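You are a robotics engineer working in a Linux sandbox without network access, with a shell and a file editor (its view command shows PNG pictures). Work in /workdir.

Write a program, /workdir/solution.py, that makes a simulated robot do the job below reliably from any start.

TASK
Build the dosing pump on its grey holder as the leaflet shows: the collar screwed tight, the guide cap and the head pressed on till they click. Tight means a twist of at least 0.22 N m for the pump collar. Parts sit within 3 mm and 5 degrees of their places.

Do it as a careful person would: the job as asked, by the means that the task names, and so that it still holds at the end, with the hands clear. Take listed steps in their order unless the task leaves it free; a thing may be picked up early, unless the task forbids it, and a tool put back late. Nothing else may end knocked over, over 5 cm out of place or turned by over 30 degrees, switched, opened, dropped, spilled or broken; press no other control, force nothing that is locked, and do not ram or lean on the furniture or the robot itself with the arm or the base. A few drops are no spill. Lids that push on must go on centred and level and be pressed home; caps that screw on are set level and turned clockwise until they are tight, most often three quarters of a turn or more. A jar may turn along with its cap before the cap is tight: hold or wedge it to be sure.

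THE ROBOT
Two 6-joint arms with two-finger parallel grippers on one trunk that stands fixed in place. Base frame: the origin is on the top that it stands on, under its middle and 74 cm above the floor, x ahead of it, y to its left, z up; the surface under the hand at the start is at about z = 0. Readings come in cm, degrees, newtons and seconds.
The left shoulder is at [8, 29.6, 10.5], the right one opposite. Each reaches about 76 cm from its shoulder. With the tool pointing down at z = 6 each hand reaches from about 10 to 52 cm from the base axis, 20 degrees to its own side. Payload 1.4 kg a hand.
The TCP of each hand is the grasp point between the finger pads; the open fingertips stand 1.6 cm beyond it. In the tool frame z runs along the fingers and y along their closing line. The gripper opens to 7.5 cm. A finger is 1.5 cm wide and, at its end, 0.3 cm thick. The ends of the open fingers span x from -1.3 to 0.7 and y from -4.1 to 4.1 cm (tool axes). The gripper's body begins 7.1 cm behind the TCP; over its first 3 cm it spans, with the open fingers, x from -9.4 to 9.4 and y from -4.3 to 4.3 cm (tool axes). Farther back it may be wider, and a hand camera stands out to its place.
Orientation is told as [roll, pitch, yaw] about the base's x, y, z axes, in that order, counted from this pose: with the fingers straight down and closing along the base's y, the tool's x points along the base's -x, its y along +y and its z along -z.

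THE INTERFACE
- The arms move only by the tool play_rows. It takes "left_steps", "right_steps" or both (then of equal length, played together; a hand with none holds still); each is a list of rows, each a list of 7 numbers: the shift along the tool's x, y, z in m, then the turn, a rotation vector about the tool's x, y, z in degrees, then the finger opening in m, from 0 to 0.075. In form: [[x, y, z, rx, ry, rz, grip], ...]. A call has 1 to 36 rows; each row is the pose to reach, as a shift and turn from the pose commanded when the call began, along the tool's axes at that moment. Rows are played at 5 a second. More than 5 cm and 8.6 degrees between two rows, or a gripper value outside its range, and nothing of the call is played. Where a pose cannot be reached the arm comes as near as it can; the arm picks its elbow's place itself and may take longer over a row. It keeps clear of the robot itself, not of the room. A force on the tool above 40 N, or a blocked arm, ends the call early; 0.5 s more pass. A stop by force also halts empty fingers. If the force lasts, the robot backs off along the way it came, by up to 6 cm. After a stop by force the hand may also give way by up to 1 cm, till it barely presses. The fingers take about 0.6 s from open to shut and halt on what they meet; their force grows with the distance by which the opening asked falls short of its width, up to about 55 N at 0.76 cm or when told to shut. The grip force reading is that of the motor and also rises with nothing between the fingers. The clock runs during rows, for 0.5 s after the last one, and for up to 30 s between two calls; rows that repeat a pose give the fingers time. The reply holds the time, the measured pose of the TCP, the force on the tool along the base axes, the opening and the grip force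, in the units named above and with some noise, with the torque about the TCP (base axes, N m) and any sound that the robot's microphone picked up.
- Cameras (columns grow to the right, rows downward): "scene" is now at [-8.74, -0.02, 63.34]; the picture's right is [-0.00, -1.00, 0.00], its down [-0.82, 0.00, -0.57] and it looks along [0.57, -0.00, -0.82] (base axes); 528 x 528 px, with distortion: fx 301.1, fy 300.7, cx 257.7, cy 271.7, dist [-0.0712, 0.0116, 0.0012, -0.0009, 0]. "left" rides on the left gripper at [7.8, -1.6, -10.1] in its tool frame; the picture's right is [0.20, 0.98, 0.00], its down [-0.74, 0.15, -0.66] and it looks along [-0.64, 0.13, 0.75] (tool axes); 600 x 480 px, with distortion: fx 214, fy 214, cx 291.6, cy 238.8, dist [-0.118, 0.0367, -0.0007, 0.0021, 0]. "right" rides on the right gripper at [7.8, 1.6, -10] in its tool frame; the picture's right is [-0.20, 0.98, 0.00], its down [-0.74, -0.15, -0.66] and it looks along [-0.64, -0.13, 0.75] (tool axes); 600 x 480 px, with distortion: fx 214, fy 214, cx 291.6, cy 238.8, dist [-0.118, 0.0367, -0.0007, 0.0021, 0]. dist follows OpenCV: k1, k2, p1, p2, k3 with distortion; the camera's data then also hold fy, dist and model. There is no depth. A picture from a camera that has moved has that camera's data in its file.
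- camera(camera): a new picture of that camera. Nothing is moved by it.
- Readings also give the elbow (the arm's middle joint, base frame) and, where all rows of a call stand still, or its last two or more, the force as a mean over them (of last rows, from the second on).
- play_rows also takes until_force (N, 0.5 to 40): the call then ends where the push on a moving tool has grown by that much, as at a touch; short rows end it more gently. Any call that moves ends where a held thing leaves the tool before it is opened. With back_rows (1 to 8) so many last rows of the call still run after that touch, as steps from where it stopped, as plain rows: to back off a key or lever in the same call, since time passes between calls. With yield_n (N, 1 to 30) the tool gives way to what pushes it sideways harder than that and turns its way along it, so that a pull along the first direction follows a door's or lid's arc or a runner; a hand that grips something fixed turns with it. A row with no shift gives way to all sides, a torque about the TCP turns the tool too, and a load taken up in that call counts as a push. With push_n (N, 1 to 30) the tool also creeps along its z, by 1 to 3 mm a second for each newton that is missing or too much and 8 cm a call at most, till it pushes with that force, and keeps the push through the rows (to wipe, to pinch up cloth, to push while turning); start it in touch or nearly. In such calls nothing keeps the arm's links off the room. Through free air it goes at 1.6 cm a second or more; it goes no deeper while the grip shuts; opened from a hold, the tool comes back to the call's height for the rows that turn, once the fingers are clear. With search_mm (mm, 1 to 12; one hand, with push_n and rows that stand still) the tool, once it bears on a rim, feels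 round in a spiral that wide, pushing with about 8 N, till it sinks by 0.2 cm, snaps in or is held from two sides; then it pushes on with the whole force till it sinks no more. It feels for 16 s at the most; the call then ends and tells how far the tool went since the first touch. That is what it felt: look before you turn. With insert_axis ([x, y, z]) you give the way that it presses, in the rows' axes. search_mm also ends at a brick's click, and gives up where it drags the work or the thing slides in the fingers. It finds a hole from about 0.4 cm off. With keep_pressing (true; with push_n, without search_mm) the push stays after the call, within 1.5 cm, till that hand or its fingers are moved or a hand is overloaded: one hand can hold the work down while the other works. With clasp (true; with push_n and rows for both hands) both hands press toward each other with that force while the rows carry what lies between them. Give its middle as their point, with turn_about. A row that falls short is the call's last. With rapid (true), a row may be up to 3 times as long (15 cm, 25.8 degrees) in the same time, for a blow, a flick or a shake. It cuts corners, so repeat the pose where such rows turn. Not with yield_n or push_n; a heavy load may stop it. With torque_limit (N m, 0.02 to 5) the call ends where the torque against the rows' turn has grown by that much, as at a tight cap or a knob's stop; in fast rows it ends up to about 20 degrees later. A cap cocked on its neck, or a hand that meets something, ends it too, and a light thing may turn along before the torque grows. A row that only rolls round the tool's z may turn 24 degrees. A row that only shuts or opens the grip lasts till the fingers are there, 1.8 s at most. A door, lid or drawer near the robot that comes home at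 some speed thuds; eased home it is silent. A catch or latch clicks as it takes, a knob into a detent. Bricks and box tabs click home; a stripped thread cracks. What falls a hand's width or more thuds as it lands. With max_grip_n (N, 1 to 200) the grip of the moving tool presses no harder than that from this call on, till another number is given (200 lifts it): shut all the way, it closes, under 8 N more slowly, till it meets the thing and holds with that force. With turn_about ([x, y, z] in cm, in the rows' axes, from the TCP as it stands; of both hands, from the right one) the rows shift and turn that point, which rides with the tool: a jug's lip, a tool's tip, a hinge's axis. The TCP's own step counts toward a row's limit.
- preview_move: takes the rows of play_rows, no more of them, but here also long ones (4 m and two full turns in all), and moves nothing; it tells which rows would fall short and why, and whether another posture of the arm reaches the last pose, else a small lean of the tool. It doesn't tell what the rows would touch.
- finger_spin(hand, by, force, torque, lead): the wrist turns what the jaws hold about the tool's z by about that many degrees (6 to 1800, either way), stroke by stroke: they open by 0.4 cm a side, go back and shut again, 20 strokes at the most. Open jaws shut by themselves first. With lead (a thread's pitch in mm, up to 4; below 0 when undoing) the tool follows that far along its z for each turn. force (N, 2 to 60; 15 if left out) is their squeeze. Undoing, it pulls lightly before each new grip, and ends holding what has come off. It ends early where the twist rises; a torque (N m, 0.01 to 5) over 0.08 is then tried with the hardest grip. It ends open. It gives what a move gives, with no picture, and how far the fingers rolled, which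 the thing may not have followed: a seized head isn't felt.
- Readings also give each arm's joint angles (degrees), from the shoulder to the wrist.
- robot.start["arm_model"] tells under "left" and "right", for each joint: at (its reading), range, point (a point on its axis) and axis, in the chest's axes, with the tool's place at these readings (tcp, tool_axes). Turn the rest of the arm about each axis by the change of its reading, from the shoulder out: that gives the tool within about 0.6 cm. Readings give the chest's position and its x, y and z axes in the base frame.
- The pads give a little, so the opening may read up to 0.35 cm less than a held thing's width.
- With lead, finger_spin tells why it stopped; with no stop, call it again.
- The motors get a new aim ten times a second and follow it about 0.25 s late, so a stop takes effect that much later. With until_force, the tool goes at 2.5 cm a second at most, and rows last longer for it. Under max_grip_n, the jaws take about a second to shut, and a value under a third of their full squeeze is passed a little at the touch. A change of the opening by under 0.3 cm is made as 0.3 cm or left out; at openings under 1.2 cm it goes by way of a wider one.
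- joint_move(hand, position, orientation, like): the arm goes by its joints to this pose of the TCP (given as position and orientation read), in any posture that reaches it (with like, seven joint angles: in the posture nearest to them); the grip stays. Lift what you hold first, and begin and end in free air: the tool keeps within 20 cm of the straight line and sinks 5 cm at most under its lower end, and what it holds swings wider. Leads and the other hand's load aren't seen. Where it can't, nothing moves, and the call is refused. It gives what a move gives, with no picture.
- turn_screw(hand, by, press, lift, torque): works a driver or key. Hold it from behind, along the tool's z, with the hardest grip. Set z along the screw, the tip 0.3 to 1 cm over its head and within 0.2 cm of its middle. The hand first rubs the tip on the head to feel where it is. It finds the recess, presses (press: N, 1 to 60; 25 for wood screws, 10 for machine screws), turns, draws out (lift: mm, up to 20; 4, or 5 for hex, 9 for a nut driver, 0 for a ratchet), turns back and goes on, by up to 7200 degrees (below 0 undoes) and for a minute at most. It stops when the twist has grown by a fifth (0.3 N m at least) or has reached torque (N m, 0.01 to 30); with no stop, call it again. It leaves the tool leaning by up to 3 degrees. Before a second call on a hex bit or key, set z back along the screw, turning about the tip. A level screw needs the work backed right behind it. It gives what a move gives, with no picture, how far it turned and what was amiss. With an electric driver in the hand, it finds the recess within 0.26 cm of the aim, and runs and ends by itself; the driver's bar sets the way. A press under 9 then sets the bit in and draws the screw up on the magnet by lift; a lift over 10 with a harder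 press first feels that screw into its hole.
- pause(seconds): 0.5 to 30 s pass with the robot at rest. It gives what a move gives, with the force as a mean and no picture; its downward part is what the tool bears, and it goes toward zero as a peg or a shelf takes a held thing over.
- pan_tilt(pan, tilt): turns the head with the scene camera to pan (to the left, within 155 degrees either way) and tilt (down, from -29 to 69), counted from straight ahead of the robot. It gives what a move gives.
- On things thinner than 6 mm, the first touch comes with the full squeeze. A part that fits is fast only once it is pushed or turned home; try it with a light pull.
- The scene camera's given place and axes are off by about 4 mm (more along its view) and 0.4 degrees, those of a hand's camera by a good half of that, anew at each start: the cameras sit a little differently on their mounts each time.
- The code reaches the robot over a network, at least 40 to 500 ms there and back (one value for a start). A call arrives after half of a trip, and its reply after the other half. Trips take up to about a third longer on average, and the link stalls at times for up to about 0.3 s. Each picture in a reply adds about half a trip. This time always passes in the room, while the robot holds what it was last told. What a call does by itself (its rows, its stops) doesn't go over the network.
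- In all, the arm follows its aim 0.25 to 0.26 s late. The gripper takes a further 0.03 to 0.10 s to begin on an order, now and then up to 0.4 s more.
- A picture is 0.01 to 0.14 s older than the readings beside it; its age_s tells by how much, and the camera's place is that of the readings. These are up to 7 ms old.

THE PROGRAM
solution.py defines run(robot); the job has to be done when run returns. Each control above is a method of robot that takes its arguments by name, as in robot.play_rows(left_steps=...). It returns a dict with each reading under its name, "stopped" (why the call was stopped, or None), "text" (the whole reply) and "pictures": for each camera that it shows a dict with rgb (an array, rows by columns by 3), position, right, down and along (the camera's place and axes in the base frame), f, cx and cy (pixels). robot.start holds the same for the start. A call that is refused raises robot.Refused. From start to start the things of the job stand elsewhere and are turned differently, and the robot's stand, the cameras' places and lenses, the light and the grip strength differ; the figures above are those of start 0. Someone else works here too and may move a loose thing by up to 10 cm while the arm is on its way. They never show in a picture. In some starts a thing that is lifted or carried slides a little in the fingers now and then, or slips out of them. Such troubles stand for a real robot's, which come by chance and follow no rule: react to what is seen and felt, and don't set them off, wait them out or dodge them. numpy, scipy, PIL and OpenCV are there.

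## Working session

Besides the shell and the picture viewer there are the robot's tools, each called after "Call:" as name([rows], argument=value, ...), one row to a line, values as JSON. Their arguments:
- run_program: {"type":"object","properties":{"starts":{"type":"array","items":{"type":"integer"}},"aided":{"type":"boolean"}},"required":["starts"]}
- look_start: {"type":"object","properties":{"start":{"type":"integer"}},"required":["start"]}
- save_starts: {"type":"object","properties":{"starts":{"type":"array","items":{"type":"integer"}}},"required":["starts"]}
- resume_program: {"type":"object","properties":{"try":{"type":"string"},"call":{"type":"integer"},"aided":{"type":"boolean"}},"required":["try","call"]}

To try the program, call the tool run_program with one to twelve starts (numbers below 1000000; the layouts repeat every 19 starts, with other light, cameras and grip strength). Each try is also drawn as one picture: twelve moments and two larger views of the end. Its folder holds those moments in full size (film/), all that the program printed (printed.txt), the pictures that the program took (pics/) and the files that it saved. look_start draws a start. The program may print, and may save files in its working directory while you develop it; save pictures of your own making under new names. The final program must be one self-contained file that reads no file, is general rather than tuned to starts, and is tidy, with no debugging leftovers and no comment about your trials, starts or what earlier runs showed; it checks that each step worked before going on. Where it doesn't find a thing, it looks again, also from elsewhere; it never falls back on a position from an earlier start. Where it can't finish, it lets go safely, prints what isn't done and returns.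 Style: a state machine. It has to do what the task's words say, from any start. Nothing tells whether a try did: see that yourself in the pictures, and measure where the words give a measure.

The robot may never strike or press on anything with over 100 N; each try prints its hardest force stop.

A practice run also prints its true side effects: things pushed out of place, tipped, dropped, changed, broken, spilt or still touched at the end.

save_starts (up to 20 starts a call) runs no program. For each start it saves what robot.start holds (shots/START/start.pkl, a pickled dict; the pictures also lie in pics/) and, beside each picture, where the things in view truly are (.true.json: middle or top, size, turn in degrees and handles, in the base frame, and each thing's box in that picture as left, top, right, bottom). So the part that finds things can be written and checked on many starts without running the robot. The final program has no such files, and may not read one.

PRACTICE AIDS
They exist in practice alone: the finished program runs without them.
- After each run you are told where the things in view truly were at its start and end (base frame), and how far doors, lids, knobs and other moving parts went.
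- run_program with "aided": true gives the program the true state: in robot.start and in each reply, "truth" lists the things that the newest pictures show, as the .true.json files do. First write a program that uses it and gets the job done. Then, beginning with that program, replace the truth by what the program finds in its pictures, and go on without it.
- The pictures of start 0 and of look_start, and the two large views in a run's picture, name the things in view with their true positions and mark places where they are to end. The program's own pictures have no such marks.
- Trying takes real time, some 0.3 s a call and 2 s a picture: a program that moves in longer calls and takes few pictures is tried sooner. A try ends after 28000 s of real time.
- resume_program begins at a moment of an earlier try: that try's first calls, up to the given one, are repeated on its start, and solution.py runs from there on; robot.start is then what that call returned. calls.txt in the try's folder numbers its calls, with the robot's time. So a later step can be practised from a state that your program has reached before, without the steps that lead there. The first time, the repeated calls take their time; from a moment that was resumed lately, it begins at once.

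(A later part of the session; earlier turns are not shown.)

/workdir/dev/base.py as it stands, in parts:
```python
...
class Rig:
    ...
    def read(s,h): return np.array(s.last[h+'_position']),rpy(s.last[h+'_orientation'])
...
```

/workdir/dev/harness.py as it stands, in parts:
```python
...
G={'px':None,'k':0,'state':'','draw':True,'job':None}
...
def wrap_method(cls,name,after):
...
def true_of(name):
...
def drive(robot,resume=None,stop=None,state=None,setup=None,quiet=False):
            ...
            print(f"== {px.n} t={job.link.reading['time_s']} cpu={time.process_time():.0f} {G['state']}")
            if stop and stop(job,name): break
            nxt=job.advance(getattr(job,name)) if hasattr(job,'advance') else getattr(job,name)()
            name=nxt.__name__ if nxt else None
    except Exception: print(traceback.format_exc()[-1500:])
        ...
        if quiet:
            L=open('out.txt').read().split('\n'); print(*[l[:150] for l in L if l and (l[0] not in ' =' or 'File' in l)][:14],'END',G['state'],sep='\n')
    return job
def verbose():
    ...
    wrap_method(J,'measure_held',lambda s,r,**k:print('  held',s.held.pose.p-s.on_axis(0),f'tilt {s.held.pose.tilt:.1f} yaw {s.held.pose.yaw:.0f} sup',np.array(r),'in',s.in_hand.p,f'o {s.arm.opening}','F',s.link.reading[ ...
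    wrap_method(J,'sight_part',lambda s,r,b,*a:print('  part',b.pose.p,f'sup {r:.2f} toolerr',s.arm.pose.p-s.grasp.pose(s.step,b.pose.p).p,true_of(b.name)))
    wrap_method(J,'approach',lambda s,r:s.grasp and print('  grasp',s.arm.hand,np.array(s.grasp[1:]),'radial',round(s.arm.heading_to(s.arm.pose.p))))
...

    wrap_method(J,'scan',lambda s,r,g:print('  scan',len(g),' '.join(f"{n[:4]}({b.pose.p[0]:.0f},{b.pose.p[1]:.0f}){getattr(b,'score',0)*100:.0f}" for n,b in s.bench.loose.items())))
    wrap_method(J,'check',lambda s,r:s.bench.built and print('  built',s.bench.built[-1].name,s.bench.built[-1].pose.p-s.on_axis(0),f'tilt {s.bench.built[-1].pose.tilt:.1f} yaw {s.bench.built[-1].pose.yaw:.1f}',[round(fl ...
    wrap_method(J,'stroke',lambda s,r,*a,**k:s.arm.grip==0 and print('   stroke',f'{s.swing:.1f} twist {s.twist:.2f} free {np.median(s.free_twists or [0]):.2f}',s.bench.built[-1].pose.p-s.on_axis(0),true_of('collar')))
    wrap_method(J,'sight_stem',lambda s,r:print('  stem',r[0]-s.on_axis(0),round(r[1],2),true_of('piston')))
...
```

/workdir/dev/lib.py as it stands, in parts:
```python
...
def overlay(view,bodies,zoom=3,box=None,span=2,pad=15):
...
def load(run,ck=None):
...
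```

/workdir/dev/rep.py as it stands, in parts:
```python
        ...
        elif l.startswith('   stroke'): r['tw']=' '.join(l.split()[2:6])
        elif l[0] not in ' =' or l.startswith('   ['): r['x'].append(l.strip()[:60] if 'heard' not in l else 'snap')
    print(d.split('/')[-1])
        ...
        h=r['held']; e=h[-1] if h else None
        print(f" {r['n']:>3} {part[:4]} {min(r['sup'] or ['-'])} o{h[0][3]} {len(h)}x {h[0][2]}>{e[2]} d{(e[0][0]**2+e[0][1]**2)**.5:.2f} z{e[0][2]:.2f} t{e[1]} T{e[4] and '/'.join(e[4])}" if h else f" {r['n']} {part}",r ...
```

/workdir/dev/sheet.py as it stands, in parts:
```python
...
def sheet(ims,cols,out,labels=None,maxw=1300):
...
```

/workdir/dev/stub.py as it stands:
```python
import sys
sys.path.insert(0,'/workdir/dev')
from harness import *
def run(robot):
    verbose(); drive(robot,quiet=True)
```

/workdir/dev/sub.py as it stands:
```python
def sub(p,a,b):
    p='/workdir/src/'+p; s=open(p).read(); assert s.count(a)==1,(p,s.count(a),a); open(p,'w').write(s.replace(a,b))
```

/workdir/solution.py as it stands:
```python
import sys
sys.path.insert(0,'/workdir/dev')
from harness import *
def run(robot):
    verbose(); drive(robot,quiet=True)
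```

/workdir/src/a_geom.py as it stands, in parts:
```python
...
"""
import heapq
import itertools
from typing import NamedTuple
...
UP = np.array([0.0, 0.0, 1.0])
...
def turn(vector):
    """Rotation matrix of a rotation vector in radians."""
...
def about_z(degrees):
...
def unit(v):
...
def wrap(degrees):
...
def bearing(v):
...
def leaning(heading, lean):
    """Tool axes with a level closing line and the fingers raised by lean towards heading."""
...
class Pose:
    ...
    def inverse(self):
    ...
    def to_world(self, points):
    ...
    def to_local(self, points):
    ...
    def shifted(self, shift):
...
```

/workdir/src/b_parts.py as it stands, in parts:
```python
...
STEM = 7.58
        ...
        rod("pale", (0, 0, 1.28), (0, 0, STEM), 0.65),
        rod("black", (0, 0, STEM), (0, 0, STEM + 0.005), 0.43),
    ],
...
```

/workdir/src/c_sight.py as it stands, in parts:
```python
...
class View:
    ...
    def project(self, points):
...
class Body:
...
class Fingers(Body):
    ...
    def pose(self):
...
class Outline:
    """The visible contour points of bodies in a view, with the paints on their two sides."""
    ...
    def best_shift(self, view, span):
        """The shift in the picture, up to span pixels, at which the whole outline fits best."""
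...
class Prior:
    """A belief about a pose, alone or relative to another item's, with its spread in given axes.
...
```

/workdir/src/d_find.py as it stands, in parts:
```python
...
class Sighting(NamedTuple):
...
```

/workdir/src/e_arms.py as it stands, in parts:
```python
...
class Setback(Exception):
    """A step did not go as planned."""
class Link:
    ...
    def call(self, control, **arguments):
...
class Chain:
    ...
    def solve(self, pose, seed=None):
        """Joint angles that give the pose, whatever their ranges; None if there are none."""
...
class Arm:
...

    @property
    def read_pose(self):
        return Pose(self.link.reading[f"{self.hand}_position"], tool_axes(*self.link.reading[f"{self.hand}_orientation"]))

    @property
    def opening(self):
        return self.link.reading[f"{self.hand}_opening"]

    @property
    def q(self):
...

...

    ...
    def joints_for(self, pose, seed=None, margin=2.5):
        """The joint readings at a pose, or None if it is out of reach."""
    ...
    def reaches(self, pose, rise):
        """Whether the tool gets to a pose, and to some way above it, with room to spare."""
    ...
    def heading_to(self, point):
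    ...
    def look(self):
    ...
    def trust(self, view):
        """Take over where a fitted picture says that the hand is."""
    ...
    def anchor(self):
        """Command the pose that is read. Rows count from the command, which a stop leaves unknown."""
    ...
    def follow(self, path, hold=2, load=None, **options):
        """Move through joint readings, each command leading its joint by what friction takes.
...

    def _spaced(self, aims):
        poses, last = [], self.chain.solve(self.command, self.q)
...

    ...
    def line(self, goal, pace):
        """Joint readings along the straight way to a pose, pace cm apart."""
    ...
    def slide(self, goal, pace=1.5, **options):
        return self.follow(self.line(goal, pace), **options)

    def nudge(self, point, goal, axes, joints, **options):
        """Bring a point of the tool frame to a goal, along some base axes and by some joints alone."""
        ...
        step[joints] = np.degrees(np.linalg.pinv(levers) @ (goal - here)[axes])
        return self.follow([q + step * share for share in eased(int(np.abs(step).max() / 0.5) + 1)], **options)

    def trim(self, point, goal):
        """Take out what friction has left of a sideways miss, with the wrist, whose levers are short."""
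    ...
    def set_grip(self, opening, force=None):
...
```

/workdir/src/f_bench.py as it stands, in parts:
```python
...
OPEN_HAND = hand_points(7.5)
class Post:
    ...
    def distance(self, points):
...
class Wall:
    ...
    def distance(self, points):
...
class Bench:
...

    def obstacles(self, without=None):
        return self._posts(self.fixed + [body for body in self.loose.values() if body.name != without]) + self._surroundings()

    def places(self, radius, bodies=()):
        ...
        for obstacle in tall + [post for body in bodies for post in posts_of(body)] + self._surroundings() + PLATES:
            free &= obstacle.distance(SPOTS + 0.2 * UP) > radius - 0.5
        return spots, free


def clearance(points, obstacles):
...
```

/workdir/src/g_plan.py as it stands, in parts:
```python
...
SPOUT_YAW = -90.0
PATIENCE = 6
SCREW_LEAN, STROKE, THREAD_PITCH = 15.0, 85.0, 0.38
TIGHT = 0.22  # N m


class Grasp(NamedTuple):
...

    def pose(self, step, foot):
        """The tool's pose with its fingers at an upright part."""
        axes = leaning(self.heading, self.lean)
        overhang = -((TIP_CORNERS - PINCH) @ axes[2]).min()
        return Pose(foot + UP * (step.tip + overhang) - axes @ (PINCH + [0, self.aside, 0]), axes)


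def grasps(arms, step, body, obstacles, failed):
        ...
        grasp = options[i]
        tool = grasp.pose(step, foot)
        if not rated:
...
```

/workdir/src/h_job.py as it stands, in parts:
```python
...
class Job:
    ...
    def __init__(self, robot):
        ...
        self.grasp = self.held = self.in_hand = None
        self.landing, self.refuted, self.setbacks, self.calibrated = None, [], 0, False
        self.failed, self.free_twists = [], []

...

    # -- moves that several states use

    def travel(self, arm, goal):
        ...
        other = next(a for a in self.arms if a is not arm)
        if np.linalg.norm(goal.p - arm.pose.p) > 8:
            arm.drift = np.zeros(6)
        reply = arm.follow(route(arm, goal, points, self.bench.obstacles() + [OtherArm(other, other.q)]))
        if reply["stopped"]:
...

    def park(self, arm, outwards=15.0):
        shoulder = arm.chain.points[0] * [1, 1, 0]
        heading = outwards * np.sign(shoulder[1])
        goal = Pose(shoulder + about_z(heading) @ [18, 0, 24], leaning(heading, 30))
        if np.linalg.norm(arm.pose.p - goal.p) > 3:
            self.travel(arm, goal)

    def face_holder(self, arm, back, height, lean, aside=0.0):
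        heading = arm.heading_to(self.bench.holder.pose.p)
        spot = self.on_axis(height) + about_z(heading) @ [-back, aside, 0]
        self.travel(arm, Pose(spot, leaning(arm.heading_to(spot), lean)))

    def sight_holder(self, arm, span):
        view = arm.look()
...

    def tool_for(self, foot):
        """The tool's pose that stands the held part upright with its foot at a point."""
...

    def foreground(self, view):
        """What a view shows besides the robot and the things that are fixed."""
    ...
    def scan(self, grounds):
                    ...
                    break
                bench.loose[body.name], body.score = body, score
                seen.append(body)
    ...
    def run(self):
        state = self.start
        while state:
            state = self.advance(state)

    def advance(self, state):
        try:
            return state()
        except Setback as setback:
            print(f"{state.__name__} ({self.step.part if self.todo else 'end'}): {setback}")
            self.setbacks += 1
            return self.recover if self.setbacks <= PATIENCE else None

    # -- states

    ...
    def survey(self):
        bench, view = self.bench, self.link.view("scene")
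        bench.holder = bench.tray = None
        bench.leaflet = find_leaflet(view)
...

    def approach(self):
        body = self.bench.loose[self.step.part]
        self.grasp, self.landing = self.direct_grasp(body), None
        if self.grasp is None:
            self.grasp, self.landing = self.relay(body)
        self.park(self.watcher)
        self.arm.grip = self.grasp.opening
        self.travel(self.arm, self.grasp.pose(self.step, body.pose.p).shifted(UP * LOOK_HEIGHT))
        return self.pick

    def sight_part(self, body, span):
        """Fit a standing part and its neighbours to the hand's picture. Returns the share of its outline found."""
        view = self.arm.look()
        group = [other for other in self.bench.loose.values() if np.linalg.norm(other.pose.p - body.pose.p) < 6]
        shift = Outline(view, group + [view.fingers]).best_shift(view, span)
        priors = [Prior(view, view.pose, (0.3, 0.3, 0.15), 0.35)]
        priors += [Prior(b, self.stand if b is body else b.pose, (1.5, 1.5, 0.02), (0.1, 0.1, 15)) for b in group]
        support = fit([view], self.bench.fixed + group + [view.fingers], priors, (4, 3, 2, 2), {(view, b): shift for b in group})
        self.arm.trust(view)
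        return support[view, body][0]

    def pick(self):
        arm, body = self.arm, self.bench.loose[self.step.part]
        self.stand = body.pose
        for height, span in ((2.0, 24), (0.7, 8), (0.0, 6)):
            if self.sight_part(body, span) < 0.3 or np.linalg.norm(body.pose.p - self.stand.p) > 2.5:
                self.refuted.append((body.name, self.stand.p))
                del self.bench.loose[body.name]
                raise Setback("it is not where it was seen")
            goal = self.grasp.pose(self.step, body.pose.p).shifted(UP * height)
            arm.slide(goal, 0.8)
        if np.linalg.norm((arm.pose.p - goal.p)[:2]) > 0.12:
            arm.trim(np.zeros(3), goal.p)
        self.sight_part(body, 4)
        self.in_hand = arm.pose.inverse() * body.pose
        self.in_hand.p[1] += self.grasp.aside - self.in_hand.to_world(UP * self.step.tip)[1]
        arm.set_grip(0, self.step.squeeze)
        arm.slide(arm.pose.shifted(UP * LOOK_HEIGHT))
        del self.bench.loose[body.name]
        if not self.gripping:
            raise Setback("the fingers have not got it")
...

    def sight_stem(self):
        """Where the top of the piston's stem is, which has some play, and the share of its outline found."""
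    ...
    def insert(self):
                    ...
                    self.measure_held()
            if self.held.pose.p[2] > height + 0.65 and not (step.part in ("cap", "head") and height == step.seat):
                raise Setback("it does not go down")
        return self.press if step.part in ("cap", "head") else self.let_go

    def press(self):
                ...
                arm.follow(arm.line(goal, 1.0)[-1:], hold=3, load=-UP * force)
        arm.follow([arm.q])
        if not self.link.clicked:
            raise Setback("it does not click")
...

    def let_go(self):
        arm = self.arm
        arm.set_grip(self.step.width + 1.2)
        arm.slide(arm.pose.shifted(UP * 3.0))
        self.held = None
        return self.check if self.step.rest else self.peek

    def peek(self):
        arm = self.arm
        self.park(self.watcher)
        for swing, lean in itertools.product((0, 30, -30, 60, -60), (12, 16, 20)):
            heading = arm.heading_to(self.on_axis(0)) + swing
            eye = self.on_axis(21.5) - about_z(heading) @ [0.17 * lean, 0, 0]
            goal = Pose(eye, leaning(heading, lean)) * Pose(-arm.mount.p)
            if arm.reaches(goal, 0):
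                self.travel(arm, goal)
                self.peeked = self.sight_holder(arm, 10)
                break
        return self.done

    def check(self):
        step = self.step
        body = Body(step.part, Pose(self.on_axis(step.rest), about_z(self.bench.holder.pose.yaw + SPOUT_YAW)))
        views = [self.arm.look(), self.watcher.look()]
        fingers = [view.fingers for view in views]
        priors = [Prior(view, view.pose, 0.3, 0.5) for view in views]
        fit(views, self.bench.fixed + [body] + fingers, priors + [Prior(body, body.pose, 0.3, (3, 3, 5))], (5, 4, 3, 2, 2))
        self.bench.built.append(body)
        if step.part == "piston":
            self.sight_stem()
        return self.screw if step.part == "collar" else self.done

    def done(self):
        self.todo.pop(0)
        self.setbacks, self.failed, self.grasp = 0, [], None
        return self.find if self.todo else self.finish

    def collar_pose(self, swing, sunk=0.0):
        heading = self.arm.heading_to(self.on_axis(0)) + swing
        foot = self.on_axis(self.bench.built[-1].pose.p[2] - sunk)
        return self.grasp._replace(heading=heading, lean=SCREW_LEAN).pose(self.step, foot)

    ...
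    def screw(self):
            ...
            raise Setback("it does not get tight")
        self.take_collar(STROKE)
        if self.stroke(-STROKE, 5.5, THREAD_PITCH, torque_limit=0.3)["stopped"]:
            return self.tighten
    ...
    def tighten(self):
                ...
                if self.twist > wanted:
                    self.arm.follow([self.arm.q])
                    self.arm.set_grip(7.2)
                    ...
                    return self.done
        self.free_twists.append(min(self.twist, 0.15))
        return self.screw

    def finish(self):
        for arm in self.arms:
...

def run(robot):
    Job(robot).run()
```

View /workdir/view/a.png

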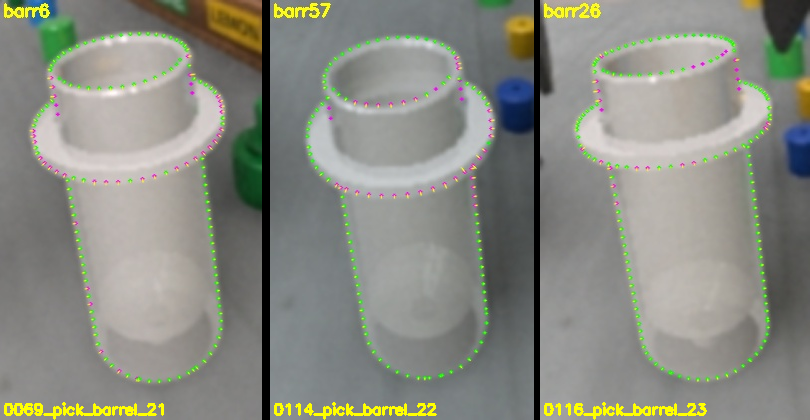

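```bash
cd /workdir/dev; cat > t21.py <<'E'
from lib import *
import re
ims=[];lab=[]
for run in sys.argv[1:]:
    txt=open(f'/workdir/runs/{run}/out.txt').read()
    for n,part in re.findall(r'== (\d+) t=\S+ cpu=\S+ done_(ball|cage|spring)',txt):
        job=pickle.load(open(f'/workdir/runs/{run}/ck/{n}.pkl','rb'))[0]
        v,share=job.peeked; c=v.project(job.on_axis(10.15)).astype(int); print(c,v.project(job.on_axis(3)))
        im=np.clip(v.colour*150,0,255).astype(np.uint8)
        ims.append(im[::-1,::-1]); lab.append(f'{part} {share:.2f} '+str((v.pose.p-job.on_axis(0)).round(1)))
sheet(ims,3,'/workdir/view/a.png',lab)
E
python t21.py 025_start20 025_start24
```

```text
[290  46] [299.7    1.27]
[291  47] [299.87   1.04]
[286  40] [278.67   1.02]
[307  41] [311.05  -0.86]
[293  39] [300.48  -3.55]
[292  42] [284.58   0.64]
```

View /workdir/view/a.png

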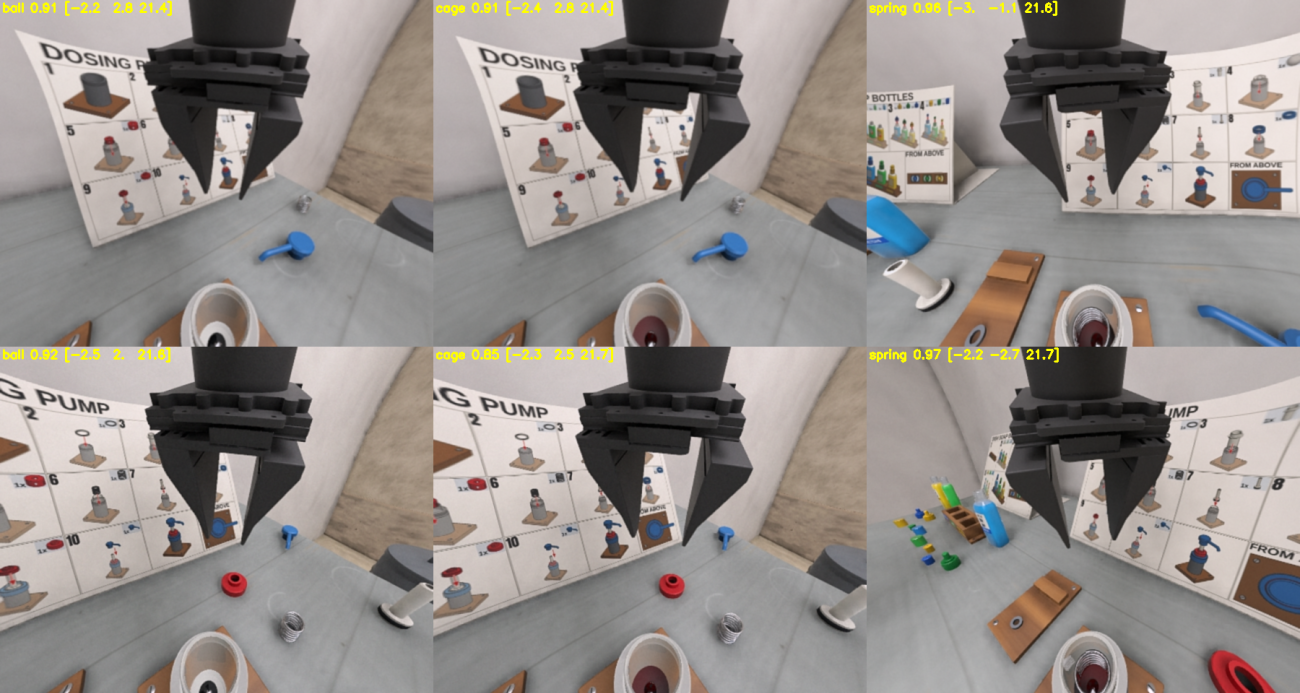

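```bash
cd /workdir/dev; cat > e1.py <<'E'
from sub import sub
sub('a_geom.py','import heapq\n','import contextlib\nimport heapq\n')
sub('a_geom.py','''    @property
    def yaw(self):
        return bearing(self.R[:, 0])
''','''    @property
    def yaw(self):
        return bearing(self.R[:, 0])

    @property
    def tipping(self):
        """The shortest turn that takes the vertical onto its z axis."""
        return turn(unit(np.cross(UP, self.R[:, 2])) * np.radians(self.tilt))
''')
sub('e_arms.py','''    def _spaced(self, aims):''','''    def move(self, path, **options):
        """Follow a path in free air. Near its own body the robot may have bent the last command unannounced."""
        if (np.abs(self.chain.solve(self.command, self.q) - self.q) > 1.5 * self.FRICTION + 0.2).any():
            self.anchor()
        return self.follow(path, **options)

    def _spaced(self, aims):''')
sub('e_arms.py','return self.follow(self.line(goal, pace), **options)','return self.move(self.line(goal, pace), **options)')
sub('e_arms.py','return self.follow([q + step * share','return self.move([q + step * share')
sub('e_arms.py','''    def nudge(self''','''    def rise(self, height):
        return self.slide(self.pose.shifted(UP * height))

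    def nudge(self''')
sub('f_bench.py','''            free &= obstacle.distance(SPOTS + 0.2 * UP) > radius - 0.5
''','''            free &= obstacle.distance(SPOTS + 0.2 * UP) > radius - 0.5
        if self.leaflet:
            free &= self.leaflet.pose.to_local(SPOTS)[..., 0] < 0
''')
sub('g_plan.py','''    def pose(self, step, foot):
        """The tool's pose with its fingers at an upright part."""
        axes = leaning(self.heading, self.lean)
        overhang = -((TIP_CORNERS - PINCH) @ axes[2]).min()
        return Pose(foot + UP * (step.tip + overhang) - axes @ (PINCH + [0, self.aside, 0]), axes)
''','''    def pose(self, step, part):
        """The tool's pose with its fingers at a part. Heading and lean count as if that stood upright."""
        axes = leaning(self.heading, self.lean)
        overhang = -((TIP_CORNERS - PINCH) @ axes[2]).min()
        return Pose(part.p, part.tipping) * Pose(UP * (step.tip + overhang) - axes @ (PINCH + [0, self.aside, 0]), axes)


def stood(in_hand, foot, heading):
    """The upright pose of a held part with its foot at a point, when the hand has some heading."""
    return Pose(foot, about_z(heading + 90 - bearing(in_hand.R[1])))
''')
sub('g_plan.py','tool = grasp.pose(step, foot)','tool = grasp.pose(step, body.pose)')
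sub('g_plan.py','PATIENCE = 6\n','GLANCES = ((0, 55), (12, 48), (-12, 62))  # pan and tilt of the head\nPATIENCE = 8\n')
sub('g_plan.py','TIGHT = 0.22  # N m\n','TIGHT = 0.22  # N m\nTIGHT_HEIGHT = 6.9\n')
E
python e1.py
python - <<'E'
s=open('/workdir/src/h_job.py').read()
def rep(a,b):
    global s
    assert s.count(a)==1,(s.count(a),a); s=s.replace(a,b)
def between(a,b,new):
    global s
    i=s.index(a); j=s.index(b,i); s=s[:i]+new+s[j:]
rep("self.failed, self.free_twists = [], []","self.failed, self.free_twists, self.cocked = [], [], False")
rep('''        reply = arm.follow(route(''','''        reply = arm.move(route(''')
between('    def park(self','    def face_holder','''    def park(self, arm, outwards=15.0):
        goal = parked(arm, outwards)
        if np.linalg.norm(arm.pose.p - goal.p) > 3:
            self.travel(arm, goal)

    def make_way(self, goal):
        """Park the idle arm where it leaves the working one room at a pose."""
        idle, q = self.watcher, self.arm.joints_for(goal)
        points = np.vstack([goal.to_world(OPEN_HAND), link_points(self.arm, q)])
        self.park(idle, max((15.0, 45.0, 75.0), key=lambda outwards: min(
            9.0, clearance(points, [OtherArm(idle, idle.joints_for(parked(idle, outwards)))]))))

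''')
between('    def tool_for(self','    def foreground','''    def over_pump(self, arm, in_hand, foot):
        """The tool's pose that stands a held part upright over the pump with its foot at a point."""
        part = stood(in_hand, foot, arm.heading_to(self.on_axis(0)))
        if self.step.part == "head":
            part = Pose(foot, about_z(self.bench.holder.pose.yaw + SPOUT_YAW))
        return part * in_hand.inverse()

    def tool_for(self, foot):
        return self.over_pump(self.arm, self.in_hand, foot)

    def fits_on(self, arm, in_hand, margin):
        """Whether an arm can put a part on the pump as it holds it."""
        poses = (self.over_pump(arm, in_hand, self.on_axis(z)) for z in (self.step.over + 2.5, self.step.seat))
        return all(arm.joints_for(pose, margin=margin) is not None for pose in poses)

    def direct_grasp(self, body):
        """The best grasp with which a part goes straight onto the pump, if there is one."""
        options = grasps(self.arms, self.step, body, self.bench.obstacles(body.name), self.failed)
        return next((grasp for grasp in options
                     if self.fits_on(grasp.arm, grasp.pose(self.step, body.pose).inverse() * body.pose, 6.0)), None)

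    def landing_for(self, arm, in_hand):
        """The pose in which to put a held part down so that a direct grasp takes it; None if there is none."""
        name, plans = self.step.part, []
        spots, free = self.bench.places(9.0, [body for body in self.bench.loose.values() if body.name != name])
        spots = spots[free & (spots[..., 2] == 0)]
        spot = spots[np.linalg.norm(spots - arm.chain.points[0] * [1, 0.65, 0] - [24, 0, 0], axis=1).argmin()]
        for swing in range(-90, 91, 30):
            landed = Body(name, stood(in_hand, spot, arm.heading_to(spot) + swing))
            second = arm.reaches(landed.pose * in_hand.inverse(), LOOK_HEIGHT) and self.direct_grasp(landed)
            if second:
                plans.append((abs(second.heading - second.arm.heading_to(spot)) + 0.7 * abs(swing), landed.pose))
        return min(plans, key=lambda plan: plan[0])[1] if plans else None

    def relay_grasp(self, body):
        """A grasp with which a part can be put down where a direct grasp takes it."""
        options = grasps(self.arms, self.step, body, self.bench.obstacles(body.name), self.failed)
        for grasp in itertools.islice(options, 0, 40, 8):
            if self.landing_for(grasp.arm, grasp.pose(self.step, body.pose).inverse() * body.pose):
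                return grasp
        raise Setback("no grasp reaches it")

''')
rep("bench.loose[body.name], body.score = body, score","bench.loose[body.name] = body")
between('    def advance(self','    # -- states','''    def advance(self, state):
        try:
            return state()
        except (Setback, ValueError) as setback:
            print(f"{state.__name__} ({self.step.part if self.todo else 'end'}): {setback}")
            self.setbacks += 1
            return self.recover if self.setbacks <= PATIENCE and self.todo else self.give_up

''')
rep('''        bench, view = self.bench, self.link.view("scene")
''','''        if self.setbacks:
            pan, tilt = GLANCES[self.setbacks % len(GLANCES)]
            self.link.call("pan_tilt", pan=pan, tilt=tilt)
        bench, view = self.bench, self.link.view("scene")
''')
between('    def approach(self','    def sight_stem','''    def approach(self):
        body = self.bench.loose[self.step.part]
        self.grasp = self.direct_grasp(body) or self.relay_grasp(body)
        goal = self.grasp.pose(self.step, body.pose).shifted(UP * LOOK_HEIGHT)
        self.make_way(goal)
        self.arm.grip = self.grasp.opening
        self.travel(self.arm, goal)
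        return self.pick

    def sight_part(self, body, stand, span):
        """Fit a part and its neighbours to the hand's picture. Returns the share of its outline found."""
        view = self.arm.look()
        group = [other for other in self.bench.loose.values() if np.linalg.norm(other.pose.p - body.pose.p) < 6]
        shift = Outline(view, group + [view.fingers]).best_shift(view, span)
        priors = [Prior(view, view.pose, (0.3, 0.3, 0.15), 0.35)]
        priors += [Prior(b, stand if b is body else b.pose, (1.5, 1.5, 0.02), (0.1, 0.1, 15 if b.name == "head" else 0.1))
                   for b in group]
        support = fit([view], self.bench.fixed + group + [view.fingers], priors, (4, 3, 2, 2), {(view, b): shift for b in group})
        self.arm.trust(view)
        return support[view, body][0]

    def pick(self):
        arm, body = self.arm, self.bench.loose[self.step.part]
        stand = body.pose
        for height, span in ((2.0, 24), (0.7, 8), (0.0, 6)):
            if self.sight_part(body, stand, span) < 0.3 or np.linalg.norm(body.pose.p - stand.p) > 3.5:
                self.refuted.append((body.name, stand.p))
                del self.bench.loose[body.name]
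                raise Setback("it is not where it was seen")
            if np.linalg.norm(body.pose.p - stand.p) > 1.5:
                return self.approach
            goal = self.grasp.pose(self.step, body.pose).shifted(UP * height)
            arm.slide(goal, 0.8)
        if np.linalg.norm((arm.pose.p - goal.p)[:2]) > 0.12:
            arm.trim(np.zeros(3), goal.p)
        seen = body.pose
        if self.sight_part(body, stand, 4) < 0.3:
            body.pose = seen
        self.in_hand = arm.pose.inverse() * body.pose
        self.in_hand.p[1] += self.grasp.aside - self.in_hand.to_world(UP * self.step.tip)[1]
        arm.set_grip(0, self.step.squeeze)
        self.held = self.bench.loose.pop(body.name)
        arm.rise(max(LOOK_HEIGHT, (self.step.over + 1 - body.pose.p[2]) * self.at_pump(body.pose.p)))
        if not self.gripping:
            raise Setback("the fingers have not got it")
        return self.carry

    def put_down(self):
        landing = self.landing_for(self.arm, self.in_hand)
        if landing is None:
            raise Setback("there is no room to put it down")
        goal = landing * self.in_hand.inverse()
        self.make_way(goal)
        self.travel(self.arm, goal.shifted(UP * LOOK_HEIGHT))
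        self.arm.slide(goal.shifted(-0.15 * UP), 0.5)
        self.held.pose, self.bench.loose[self.held.name] = landing, self.held
        self.release(LOOK_HEIGHT)
        return self.find

    def carry(self):
        if not self.fits_on(self.arm, self.in_hand, 2.5):
            return self.put_down
        self.travel(self.arm, self.tool_for(self.on_axis(self.step.over + 2.5)))
        self.watch()
        return self.align

    def align(self):
        arm, step = self.arm, self.step
        self.link.clicked = False
        self.measure_held(settled=False)
        mouth = self.sight_stem()[0] if step.part in PRESSED else self.on_axis(0)
        for height in sorted({step.over + 1.3, min(step.over, step.entry + 2) + 1.3, step.entry + 0.45})[::-1]:
            arm.slide(self.tool_for(np.r_[mouth[:2], height]), 0.5)
            self.measure_held()
        for _ in range(4):
            if self.held.pose.tilt > 3.5:
                arm.slide(self.tool_for(np.r_[mouth[:2], step.entry + 0.45]), 0.5)
            elif np.linalg.norm((self.held.pose.p - mouth)[:2]) > 0.06:
                arm.trim(self.in_hand.p, mouth)
            else:
                break
            self.measure_held()
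        if np.linalg.norm((self.held.pose.p - mouth)[:2]) > 0.3:
            raise Setback("it does not come over the middle")
        return self.insert

''')
rep('''not (step.part in ("cap", "head") and height''','''not (step.part in PRESSED and height''')
rep('''self.press if step.part in ("cap", "head") else''','''self.press if step.part in PRESSED else''')
rep('''        arm.follow([arm.q])
        if not self.link.clicked:''','''        arm.move([arm.q])
        if not self.link.clicked:''')
between('    def let_go(self','    def collar_pose','''    def let_go(self):
        self.release(3.0)
        return self.check if self.step.rest else self.peek

    def peek(self):
        """Look down into the barrel."""
        arm, axis = self.arm, self.on_axis(0)
        self.park(self.watcher)
        for lean, swing in itertools.product((10, 13, 16, 20), (0, 30, -30, 60, -60)):
            heading = arm.heading_to(axis) + swing
            eye = axis + about_z(heading) @ [-0.9 - 0.11 * lean, 0, 17.5]
            goal = Pose(eye, leaning(heading, lean)) * Pose(-arm.mount.p)
            if arm.reaches(goal, 0) and clearance(goal.to_world(OPEN_HAND), self.bench.obstacles()) > 1.5:
                self.travel(arm, goal)
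                self.peeked = self.sight_holder(arm, 10)
                break
        return self.done

    def sight_on_pump(self, heights):
        """The part as it fits both hands' pictures best, starting from some heights, and the share of its outline found."""
        views = [self.arm.look(), self.watcher.look()]
        name, tries = self.step.part, []
        others = [body for body in self.bench.fixed if body.name != name] + [view.fingers for view in views]
        fit(views, others, [Prior(view, view.pose, 0.3, 0.5) for view in views], (5, 3, 2))
        for height in heights:
            body = Body(name, Pose(self.on_axis(height), about_z(self.bench.holder.pose.yaw + SPOUT_YAW)))
            play = Prior(body, body.pose, 0.3, (4, 4, 5 if name == "head" else 0.1))
            support = fit(views, others + [body], [play], (5, 4, 3, 2, 2))
            found, count = np.transpose([support[view, body] for view in views])
            tries.append(Sighting(found @ count / max(count.sum(), 20), body))
            if tries[-1].score > 0.65:
                break
        return max(tries, key=lambda sighting: sighting.score)

    def sits(self, body, height):
        miss = body.pose.p - self.on_axis(height)
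        askew = abs(wrap(body.pose.yaw - self.bench.holder.pose.yaw - SPOUT_YAW)) if body.name == "head" else 0
        return np.linalg.norm(miss[:2]) < 0.28 and abs(miss[2]) < 0.35 and max(body.pose.tilt, askew) < 4.5

    def check(self):
        """Find the part on the pump: in its place, or stuck on the way there."""
        step = self.step
        self.watch()
        share, body = self.sight_on_pump(np.arange(step.rest or step.seat - 1, step.over + 0.5, 0.8))
        if share < 0.45:
            raise Setback("it is not on the pump")
        if not self.sits(body, step.rest) or step.part in PRESSED and not self.link.clicked:
            self.note("it does not sit right")
            self.bench.loose[step.part] = body
            return self.approach
        self.bench.built.append(body)
        return self.screw if step.part == "collar" else self.done

    def done(self):
        self.todo.pop(0)
        self.setbacks, self.failed, self.grasp = 0, [], None
        return self.find if self.todo else self.finish

''')
rep('''        foot = self.on_axis(self.bench.built[-1].pose.p[2] - sunk)
        return self.grasp._replace(heading=heading, lean=SCREW_LEAN).pose(self.step, foot)''','''        foot = Pose(self.on_axis(self.bench.built[-1].pose.p[2] - sunk))
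        return self.grasp._replace(heading=heading, lean=SCREW_LEAN).pose(self.step, foot)''')
rep('''        self.take_collar(STROKE)
''','''        if self.cocked:
            self.take_collar(-STROKE)
            self.stroke(STROKE, 5.5, THREAD_PITCH)
            self.cocked = False
        self.take_collar(STROKE)
''')
between('''                    self.arm.follow([self.arm.q])''','''        self.free_twists.append(min''','''                    self.arm.move([self.arm.q])
                    self.release(3.0)
                    return self.check_collar
''')
between('    def finish(self','def run(robot)','''    def check_collar(self):
        self.watch()
        share, body = self.sight_on_pump((TIGHT_HEIGHT, self.step.rest))
        self.cocked = share < 0.45 or not self.sits(body, TIGHT_HEIGHT)
        if self.cocked:
            raise Setback("it is tight but not down")
        self.bench.built[-1] = body
        return self.done

    def finish(self):
        for arm in self.arms:
            self.park(arm)

    def recover(self):
        if not self.calibrated:
            return self.start
        if self.bench.built and self.bench.built[-1].name == self.step.part == "collar":
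            return self.screw
        if self.held and self.gripping:
            self.arm.rise(min(3.0, max(self.step.over + 2.5 - (self.arm.pose * self.in_hand).p[2], 0)))
            return self.carry
        if self.grasp:
            self.failed.append(self.grasp)
            dropped_on_pump = self.held and self.at_pump(self.arm.pose.p)
            self.release(3.0 if self.arm.pose.p[2] < 7 or self.at_pump(self.arm.pose.p) else 0.0)
            if dropped_on_pump:
                return self.check if self.step.rest else self.peek
        return self.find

    def give_up(self):
        print("Not done:", ", ".join(step.part for step in self.todo) or "parking the arms")
        with contextlib.suppress(Setback, ValueError):
            if self.held and self.gripping:
                self.put_down()
        with contextlib.suppress(Setback, ValueError):
            if self.grasp:
                self.release(3.0)
        with contextlib.suppress(Setback, ValueError):
            self.finish()


''')
rep('''    # -- moves that several states use
''','''    def at_pump(self, point):
        return np.linalg.norm((point - self.on_axis(0))[:2]) < 4.5

    # -- moves that several states use
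''')
rep('''    def sight_holder(self''','''    def watch(self):
        self.face_holder(self.watcher, 15, max(self.step.over + 7, 17), 18)

    def release(self, rise):
        self.held = None
        self.arm.set_grip(max(self.step.width + 1.3, self.arm.opening))
        self.arm.rise(rise)

    def sight_holder(self''')
rep('''            print(f"{state.__name__} ({self.step.part if self.todo else 'end'}): {setback}")
            self.setbacks += 1
            return self.recover if self.setbacks <= PATIENCE and self.todo else self.give_up
''','''            self.note(setback)
            return self.recover if self.todo else self.give_up

    def note(self, setback):
        print(f"{self.step.part if self.todo else 'end'}: {setback}")
        self.setbacks += 1
''')
rep('''        while state:
            state = self.advance(state)''','''        while state:
            state = self.advance(state)''')
rep('''        try:
            return state()
        except (Setback''','''        if self.setbacks > PATIENCE:
            return self.give_up()
        try:
            return state()
        except (Setback''')
rep("        self.landing, self.refuted, self.setbacks, self.calibrated = None, [], 0, False","        self.refuted, self.setbacks, self.calibrated = [], 0, False")
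rep('''        if np.linalg.norm(goal.p - arm.pose.p) > 8:
''','''        if np.linalg.norm(goal.p - arm.pose.p) > 8:
''')
rep('''        spot = self.on_axis(height) + about_z(heading) @ [-back, aside, 0]
        self.travel(arm, Pose(spot, leaning(arm.heading_to(spot), lean)))''','''        spot = self.on_axis(height) + about_z(heading) @ [-back, aside, 0]
        if np.linalg.norm(arm.pose.p - spot) > 2:
            self.travel(arm, Pose(spot, leaning(arm.heading_to(spot), lean)))''')
open('/workdir/src/h_job.py','w').write(s)
s=open('/workdir/src/g_plan.py').read()
rep('PINCH = ','PRESSED = ("cap", "head")\nPINCH = ')
rep('''def stood(''','''def parked(arm, outwards):
    shoulder = arm.chain.points[0] * [1, 1, 0]
    heading = outwards * np.sign(shoulder[1])
    return Pose(shoulder + about_z(heading) @ [18, 0, 24], leaning(heading, 30))


def stood(''')
open('/workdir/src/g_plan.py','w').write(s)
s=open('/workdir/dev/harness.py').read()
rep("s.grasp.pose(s.step,b.pose.p).p","s.grasp.pose(s.step,b.pose).p")
between("    wrap_method(J,'check',","    wrap_method(J,'stroke'","""    wrap_method(J,'sight_on_pump',lambda s,r,h:print('  built',r.body.name,r.body.pose.p-s.on_axis(0),f'tilt {r.body.pose.tilt:.1f} yaw {r.body.pose.yaw:.1f} {r.score:.2f}',true_of(r.body.name)))
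    wrap_method(lib.Arm,'anchor',lambda s,r:print('     anchor',s.hand))
    wrap_method(J,'note',lambda s,r,e:isinstance(e,ValueError) and print(traceback.format_exc()[-900:]))
""")
rep("""{getattr(b,'score',0)*100:.0f}""","")
rep("l[0] not in ' =' or 'File' in l","l[0] not in ' =' or 'File' in l")
open('/workdir/dev/harness.py','w').write(s)
E
python -c "import lib"
```

```text
(no output)
```

```bash
cd /workdir/dev; cat > e2.py <<'E'
from sub import sub
sub('f_bench.py','''    def obstacles(self, without=None):
        return self._posts(self.fixed + [body for body in self.loose.values() if body.name != without]) + self._surroundings()
''','''    def on_pump(self, point):
        return np.linalg.norm((point - self.holder.pose.p)[:2]) < 4.5 and point[2] > 1.5

    def obstacles(self, taken=None):
        """All but a part that is to be taken, and but the pump if that part is stuck on it."""
        fixed = [self.tray] if taken and self.on_pump(taken.pose.p) else self.fixed
        loose = [body for body in self.loose.values() if not taken or body.name != taken.name]
        return self._posts(fixed + loose) + self._surroundings()
''')
s=open('/workdir/src/h_job.py').read()
s=s.replace('obstacles(body.name)','obstacles(body)').replace('self.at_pump(','self.bench.on_pump(')
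open('/workdir/src/h_job.py','w').write(s)
sub('h_job.py','''    def at_pump(self, point):
        return np.linalg.norm((point - self.on_axis(0))[:2]) < 4.5

''','')
sub('h_job.py','''        arm.rise(max(LOOK_HEIGHT, (self.step.over + 1 - body.pose.p[2]) * self.bench.on_pump(body.pose.p)))
''','''        stuck = self.bench.on_pump(body.pose.p)
        if stuck and body.name in PRESSED and body.pose.p[2] < self.step.rest + 1:
            return self.press
        arm.rise(self.step.over + 2 - body.pose.p[2] if stuck else LOOK_HEIGHT)
''')
sub('h_job.py','''            support = fit(views, others + [body], [play], (5, 4, 3, 2, 2))
''','''            outlines = [Outline(view, [body] + others, 2.0).of(0) for view in views]
            shifts = {(view, body): outline.best_shift(view, 6) for view, outline in zip(views, outlines)}
            support = fit(views, others + [body], [play], (4, 3, 2, 2), shifts)
''')
sub('h_job.py','max(count.sum(), 20)','max(count.sum(), 8)')
E
python e2.py
cat >> lib.py <<'E'
class Replay:
    class Refused(Exception): pass
    def __init__(s,log,n): s.log,s.n=log,n
    def __getattr__(s,name):
        def f(**k):
            while True:
                s.n+=1; nm,kk,r=s.log[s.n]
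                if nm==name and kk.get('camera')==k.get('camera'): return r
                if 'left_position' in r: s.job.link.reading=r
        return f
def replay(run,n,log=None):
    log=log or load(run+'/',0)[0]
    job,state,truth=pickle.load(open(f'/workdir/runs/{run}/ck/{n}.pkl','rb')); job.link.robot=Replay(log,n); job.link.robot.job=job
    return job
def states(run,pat):
    import re
    return [(int(n),s) for n,s in re.findall(r'== (\d+) t=\S+ cpu=\S+ ('+pat+r')\n',open(f'/workdir/runs/{run}/out.txt').read())]
E
cat > t22.py <<'E'
from lib import *
for run in sys.argv[1:]:
    log=load(run+'/',0)[0]
    for n,s in states(run,'check_\w+'):
        job=replay(run,n,log); st=job.step
        job.bench.built=[b for b in job.bench.built if b.name!=st.part]
        sh,b=job.sight_on_pump(np.arange(st.rest,st.over+.5,.8))
        out=f'{run} {s:13} {sh:.2f} {b.pose.p-job.on_axis(st.rest)} {b.pose.tilt:.1f} {job.sits(b,st.rest)}'
        job=replay(run,n,log); job.bench.built=[b for b in job.bench.built if b.name!=st.part]; k=[x.part for x in STEPS].index(st.part); 
        if st.part!='head':
            job.bench.built.append(b); job.todo=[x for x in STEPS[k+1:] if x.rest]; st=job.step
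            sh,b=job.sight_on_pump(np.arange(st.rest,st.over+.5,.8)); out+=f'   absent {st.part} {sh:.2f} z{b.pose.p[2]:.1f}'
        print(out)
E
python t22.py 025_start20 025_start24 025_start25 025_start21 025_start22 2>&1 | grep -v Warn
```

```text
  for n,s in states(run,'check_\w+'):
025_start20 check_gasket  0.79 [ 0.    0.01 -0.03] 0.1 True   absent barrel 0.12 z6.4
025_start20 check_barrel  0.89 [-0.06  0.1   0.06] 0.3 True   absent piston 0.23 z7.8
025_start20 check_piston  0.70 [ 0.03 -0.02  0.05] 1.0 True   absent collar 0.01 z14.0
025_start20 check_collar  0.95 [ 0.03  0.05 -0.  ] 0.2 True   absent cap 0.00 z9.3
025_start20 check_cap     0.75 [-0.03 -0.03  0.03] 0.6 True   absent head 0.00 z13.9
025_start24 check_gasket  0.78 [-0.02  0.02 -0.05] 0.3 True   absent barrel 0.19 z7.3
025_start24 check_barrel  0.89 [-0.11  0.06  0.03] 0.7 True   absent piston 0.18 z9.2
025_start24 check_piston  0.70 [-0.04  0.03 -0.06] 0.5 True   absent collar 0.04 z12.3
025_start24 check_collar  0.96 [ 0.05  0.03 -0.06] 0.2 True   absent cap 0.06 z15.8
025_start24 check_cap     0.80 [-0.02 -0.01 -0.04] 0.1 True   absent head 0.05 z14.2
025_start24 check_head    0.88 [-0.07 -0.01  0.02] 0.8 True
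025_start25 check_gasket  0.78 [-0.02  0.02 -0.11] 0.2 True   absent barrel 0.19 z4.1
025_start25 check_barrel  0.85 [ 0.02 -0.04  0.01] 0.7 True   absent piston 0.12 z9.2
025_start25 check_piston  0.32 [ 0.01 -0.07 -0.04] 0.6 True   absent collar 0.04 z15.3
025_start25 check_collar  0.95 [-0.01  0.05 -0.13] 0.5 True   absent cap 0.07 z15.6
025_start25 check_cap     0.75 [-0.01 -0.01 -0.1 ] 0.6 True   absent head 0.03 z15.5
025_start25 check_head    0.78 [-0.06  0.01 -0.05] 0.1 True
025_start21 check_gasket  0.76 [-0.15 -0.15 -0.06] 0.6 True   absent barrel 0.15 z4.5
025_start22 check_gasket  0.70 [ 0.04  0.04 -0.13] 0.8 True   absent barrel 0.25 z7.2
```

```bash
cd /workdir/dev; cat > t23.py <<'E'
from lib import *
import lib
ims=[]
for run in sys.argv[1:]:
    log=load(run+'/',0)[0]
    for n,s in states(run,'check_piston'):
        job=replay(run,n,log); st=job.step
        f0=lib.fit; got=[]
        def f(views,bodies,*a,**k): r=f0(views,bodies,*a,**k); got.append((views,bodies,r)); return r
        lib.fit=f; sh,b=job.sight_on_pump([st.rest]); lib.fit=f0
        views,bodies,r=got[-1]; print([r[v,b] for v in views])
        for v in views:
            c=v.project(job.on_axis(12.5)).astype(int); k=70 if v is views[0] else 40
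            ims.append(overlay(v,bodies,400,box=np.r_[np.maximum(c-k,0),c+k]))
sheet(ims[::2]+ims[1::2],3,'/workdir/view/a.png')
E
python t23.py 025_start20 025_start24 025_start25
```

```text
[(np.float64(1.0), 14), (np.float64(0.0), 6)]
[(np.float64(1.0), 14), (np.float64(0.0), 6)]
[(np.float64(0.4375), 16), (np.float64(0.0), 6)]
```

View /workdir/view/a.png

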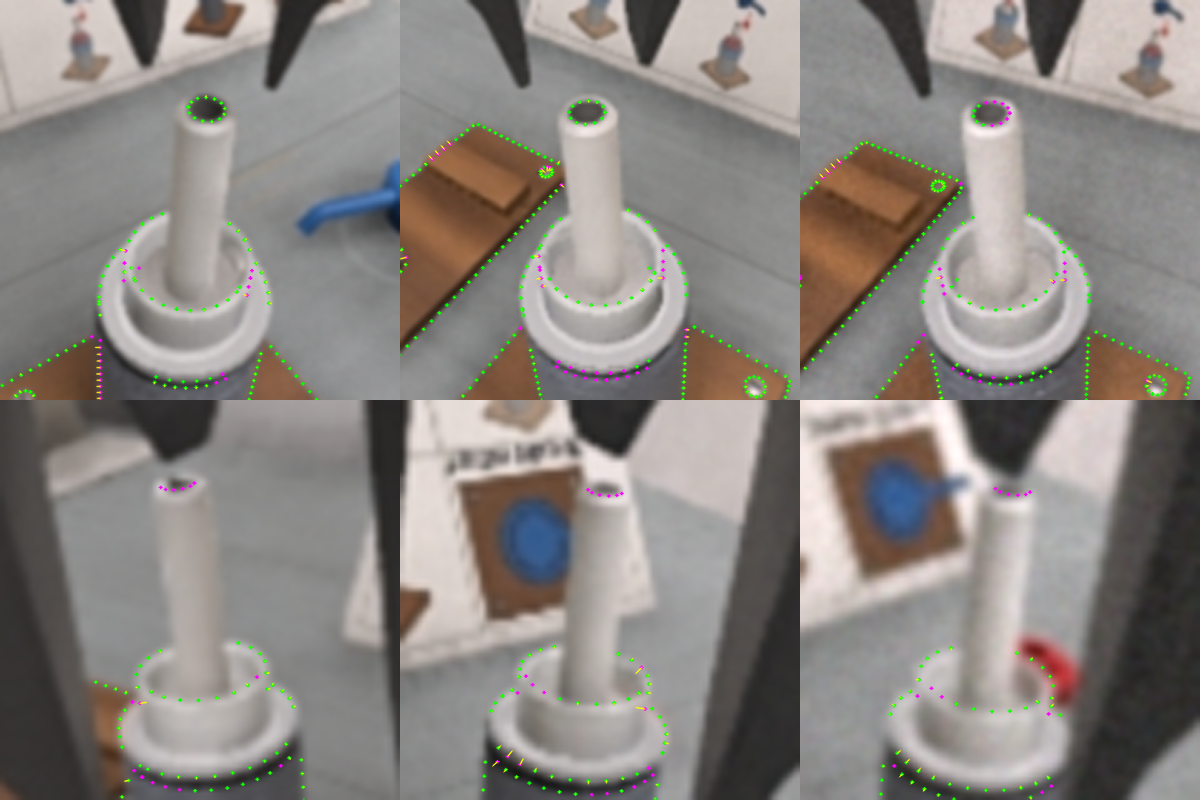

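```bash
cd /workdir/dev; python - <<'E'
from sub import sub
sub('b_parts.py','rod("black", (0, 0, STEM)','rod("hand", (0, 0, STEM)')
E
sed -i 's/for n,s in states(run,.check_.w+.):/for n,s in states(run,"check_(?:piston|barrel)"):/; s/b=job.sight_on_pump(np.arange(st.rest,st.over+.5,.8))$/&/' t22.py
sed -i 's/job=replay(run,n,log); st=job.step/job=replay(run,n,log); st=job.step/' t22.py
python t22.py 025_start20 025_start24 025_start25 2>&1 | grep -v Warn
cat > t24.py <<'E'
from lib import *
for run in sys.argv[1:]:
    log=load(run+'/',0)[0]
    for n,s in states(run,'align_gasket'):
        job=replay(run,n,log); st=job.step
        sh,b=job.sight_on_pump(np.arange(st.rest,st.over+.5,.8)); print(run,sh,b.pose.p-job.on_axis(st.rest),b.pose.tilt)
E
python t24.py 025_start2{0,1,2,4,5}
```

```text
025_start20 check_barrel  0.89 [-0.06  0.1   0.06] 0.3 True   absent piston 0.50 z8.6
025_start20 check_piston  0.81 [ 0.01 -0.02  0.06] 1.1 True   absent collar 0.01 z14.0
025_start24 check_barrel  0.89 [-0.11  0.06  0.03] 0.7 True   absent piston 0.42 z8.8
025_start24 check_piston  0.85 [-0.06 -0.02 -0.06] 0.9 True   absent collar 0.04 z12.3
025_start25 check_barrel  0.85 [ 0.02 -0.04  0.01] 0.7 True   absent piston 0.42 z8.5
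025_start25 check_piston  1.00 [ 0.   -0.06 -0.12] 0.1 True   absent collar 0.04 z15.3
025_start20 0.28901734104046245 [ 0.41 -0.32  0.37] 13.072569420784998
025_start21 0.16574585635359115 [ 0.15 -0.18  0.33] 2.9994694032484963
025_start22 0.2251655629139073 [ 0.55  0.05 -0.02] 5.821072256050603
025_start24 0.18023255813953487 [ 0.49 -0.08  0.06] 3.3542554448508164
025_start25 0.23728813559322035 [ 0.39 -0.17  0.27] 6.719210751680631
```

```bash
cd /workdir/dev; python - <<'E'
from sub import sub
sub('h_job.py','''        if share < 0.45:
            raise Setback("it is not on the pump")''','''        if share < 0.55:
            raise Setback("it is not on the pump")''')
sub('h_job.py','self.cocked = share < 0.45','self.cocked = share < 0.55')
s=open('harness.py').read()
s=s.replace("            if stop and stop(job,name): break\n","            if stop and stop(job,name): break\n            if G['state']=='done_barrel' and G.get('peek'): job.peek()\n")
open('harness.py','w').write(s)
s=open('rep.py').read()
s=s.replace("elif l.startswith('  built') and l.split()[1]==part: r['x'].append(re.sub(r'\\s+',' ',re.sub(r'true \\[.*?\\]|yaw \\S+','',l.split(part)[1])).strip())","elif l.startswith('  built'): r['x'].append(re.sub(r'\\s+',' ',re.sub(r'true \\[.*?\\]|yaw \\S+|tilt |\\[|\\]','',l.split(part)[1])).strip())\n        elif l.startswith('     anchor'): r['a']=r.get('a',0)+1")
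s=s.replace("r.get('load',''),","f\"a{r.get('a',0)}\",r.get('load',''),").replace("elif l[0] not in ' =' or l.startswith('   ['): r['x'].append(l.strip()[:60] if 'heard' not in l else 'snap')","elif (l[0] not in ' =' or l.startswith('   [')) and 'torque g' not in l: r['x'].append(l.strip()[:70] if 'heard' not in l else l[l.index('heard')+6:][:12])")
open('rep.py','w').write(s)
E
cd ..; sed "s/verbose();/verbose(); G['peek']=True;/" dev/stub.py > solution.py
```

```text
(no output)
```

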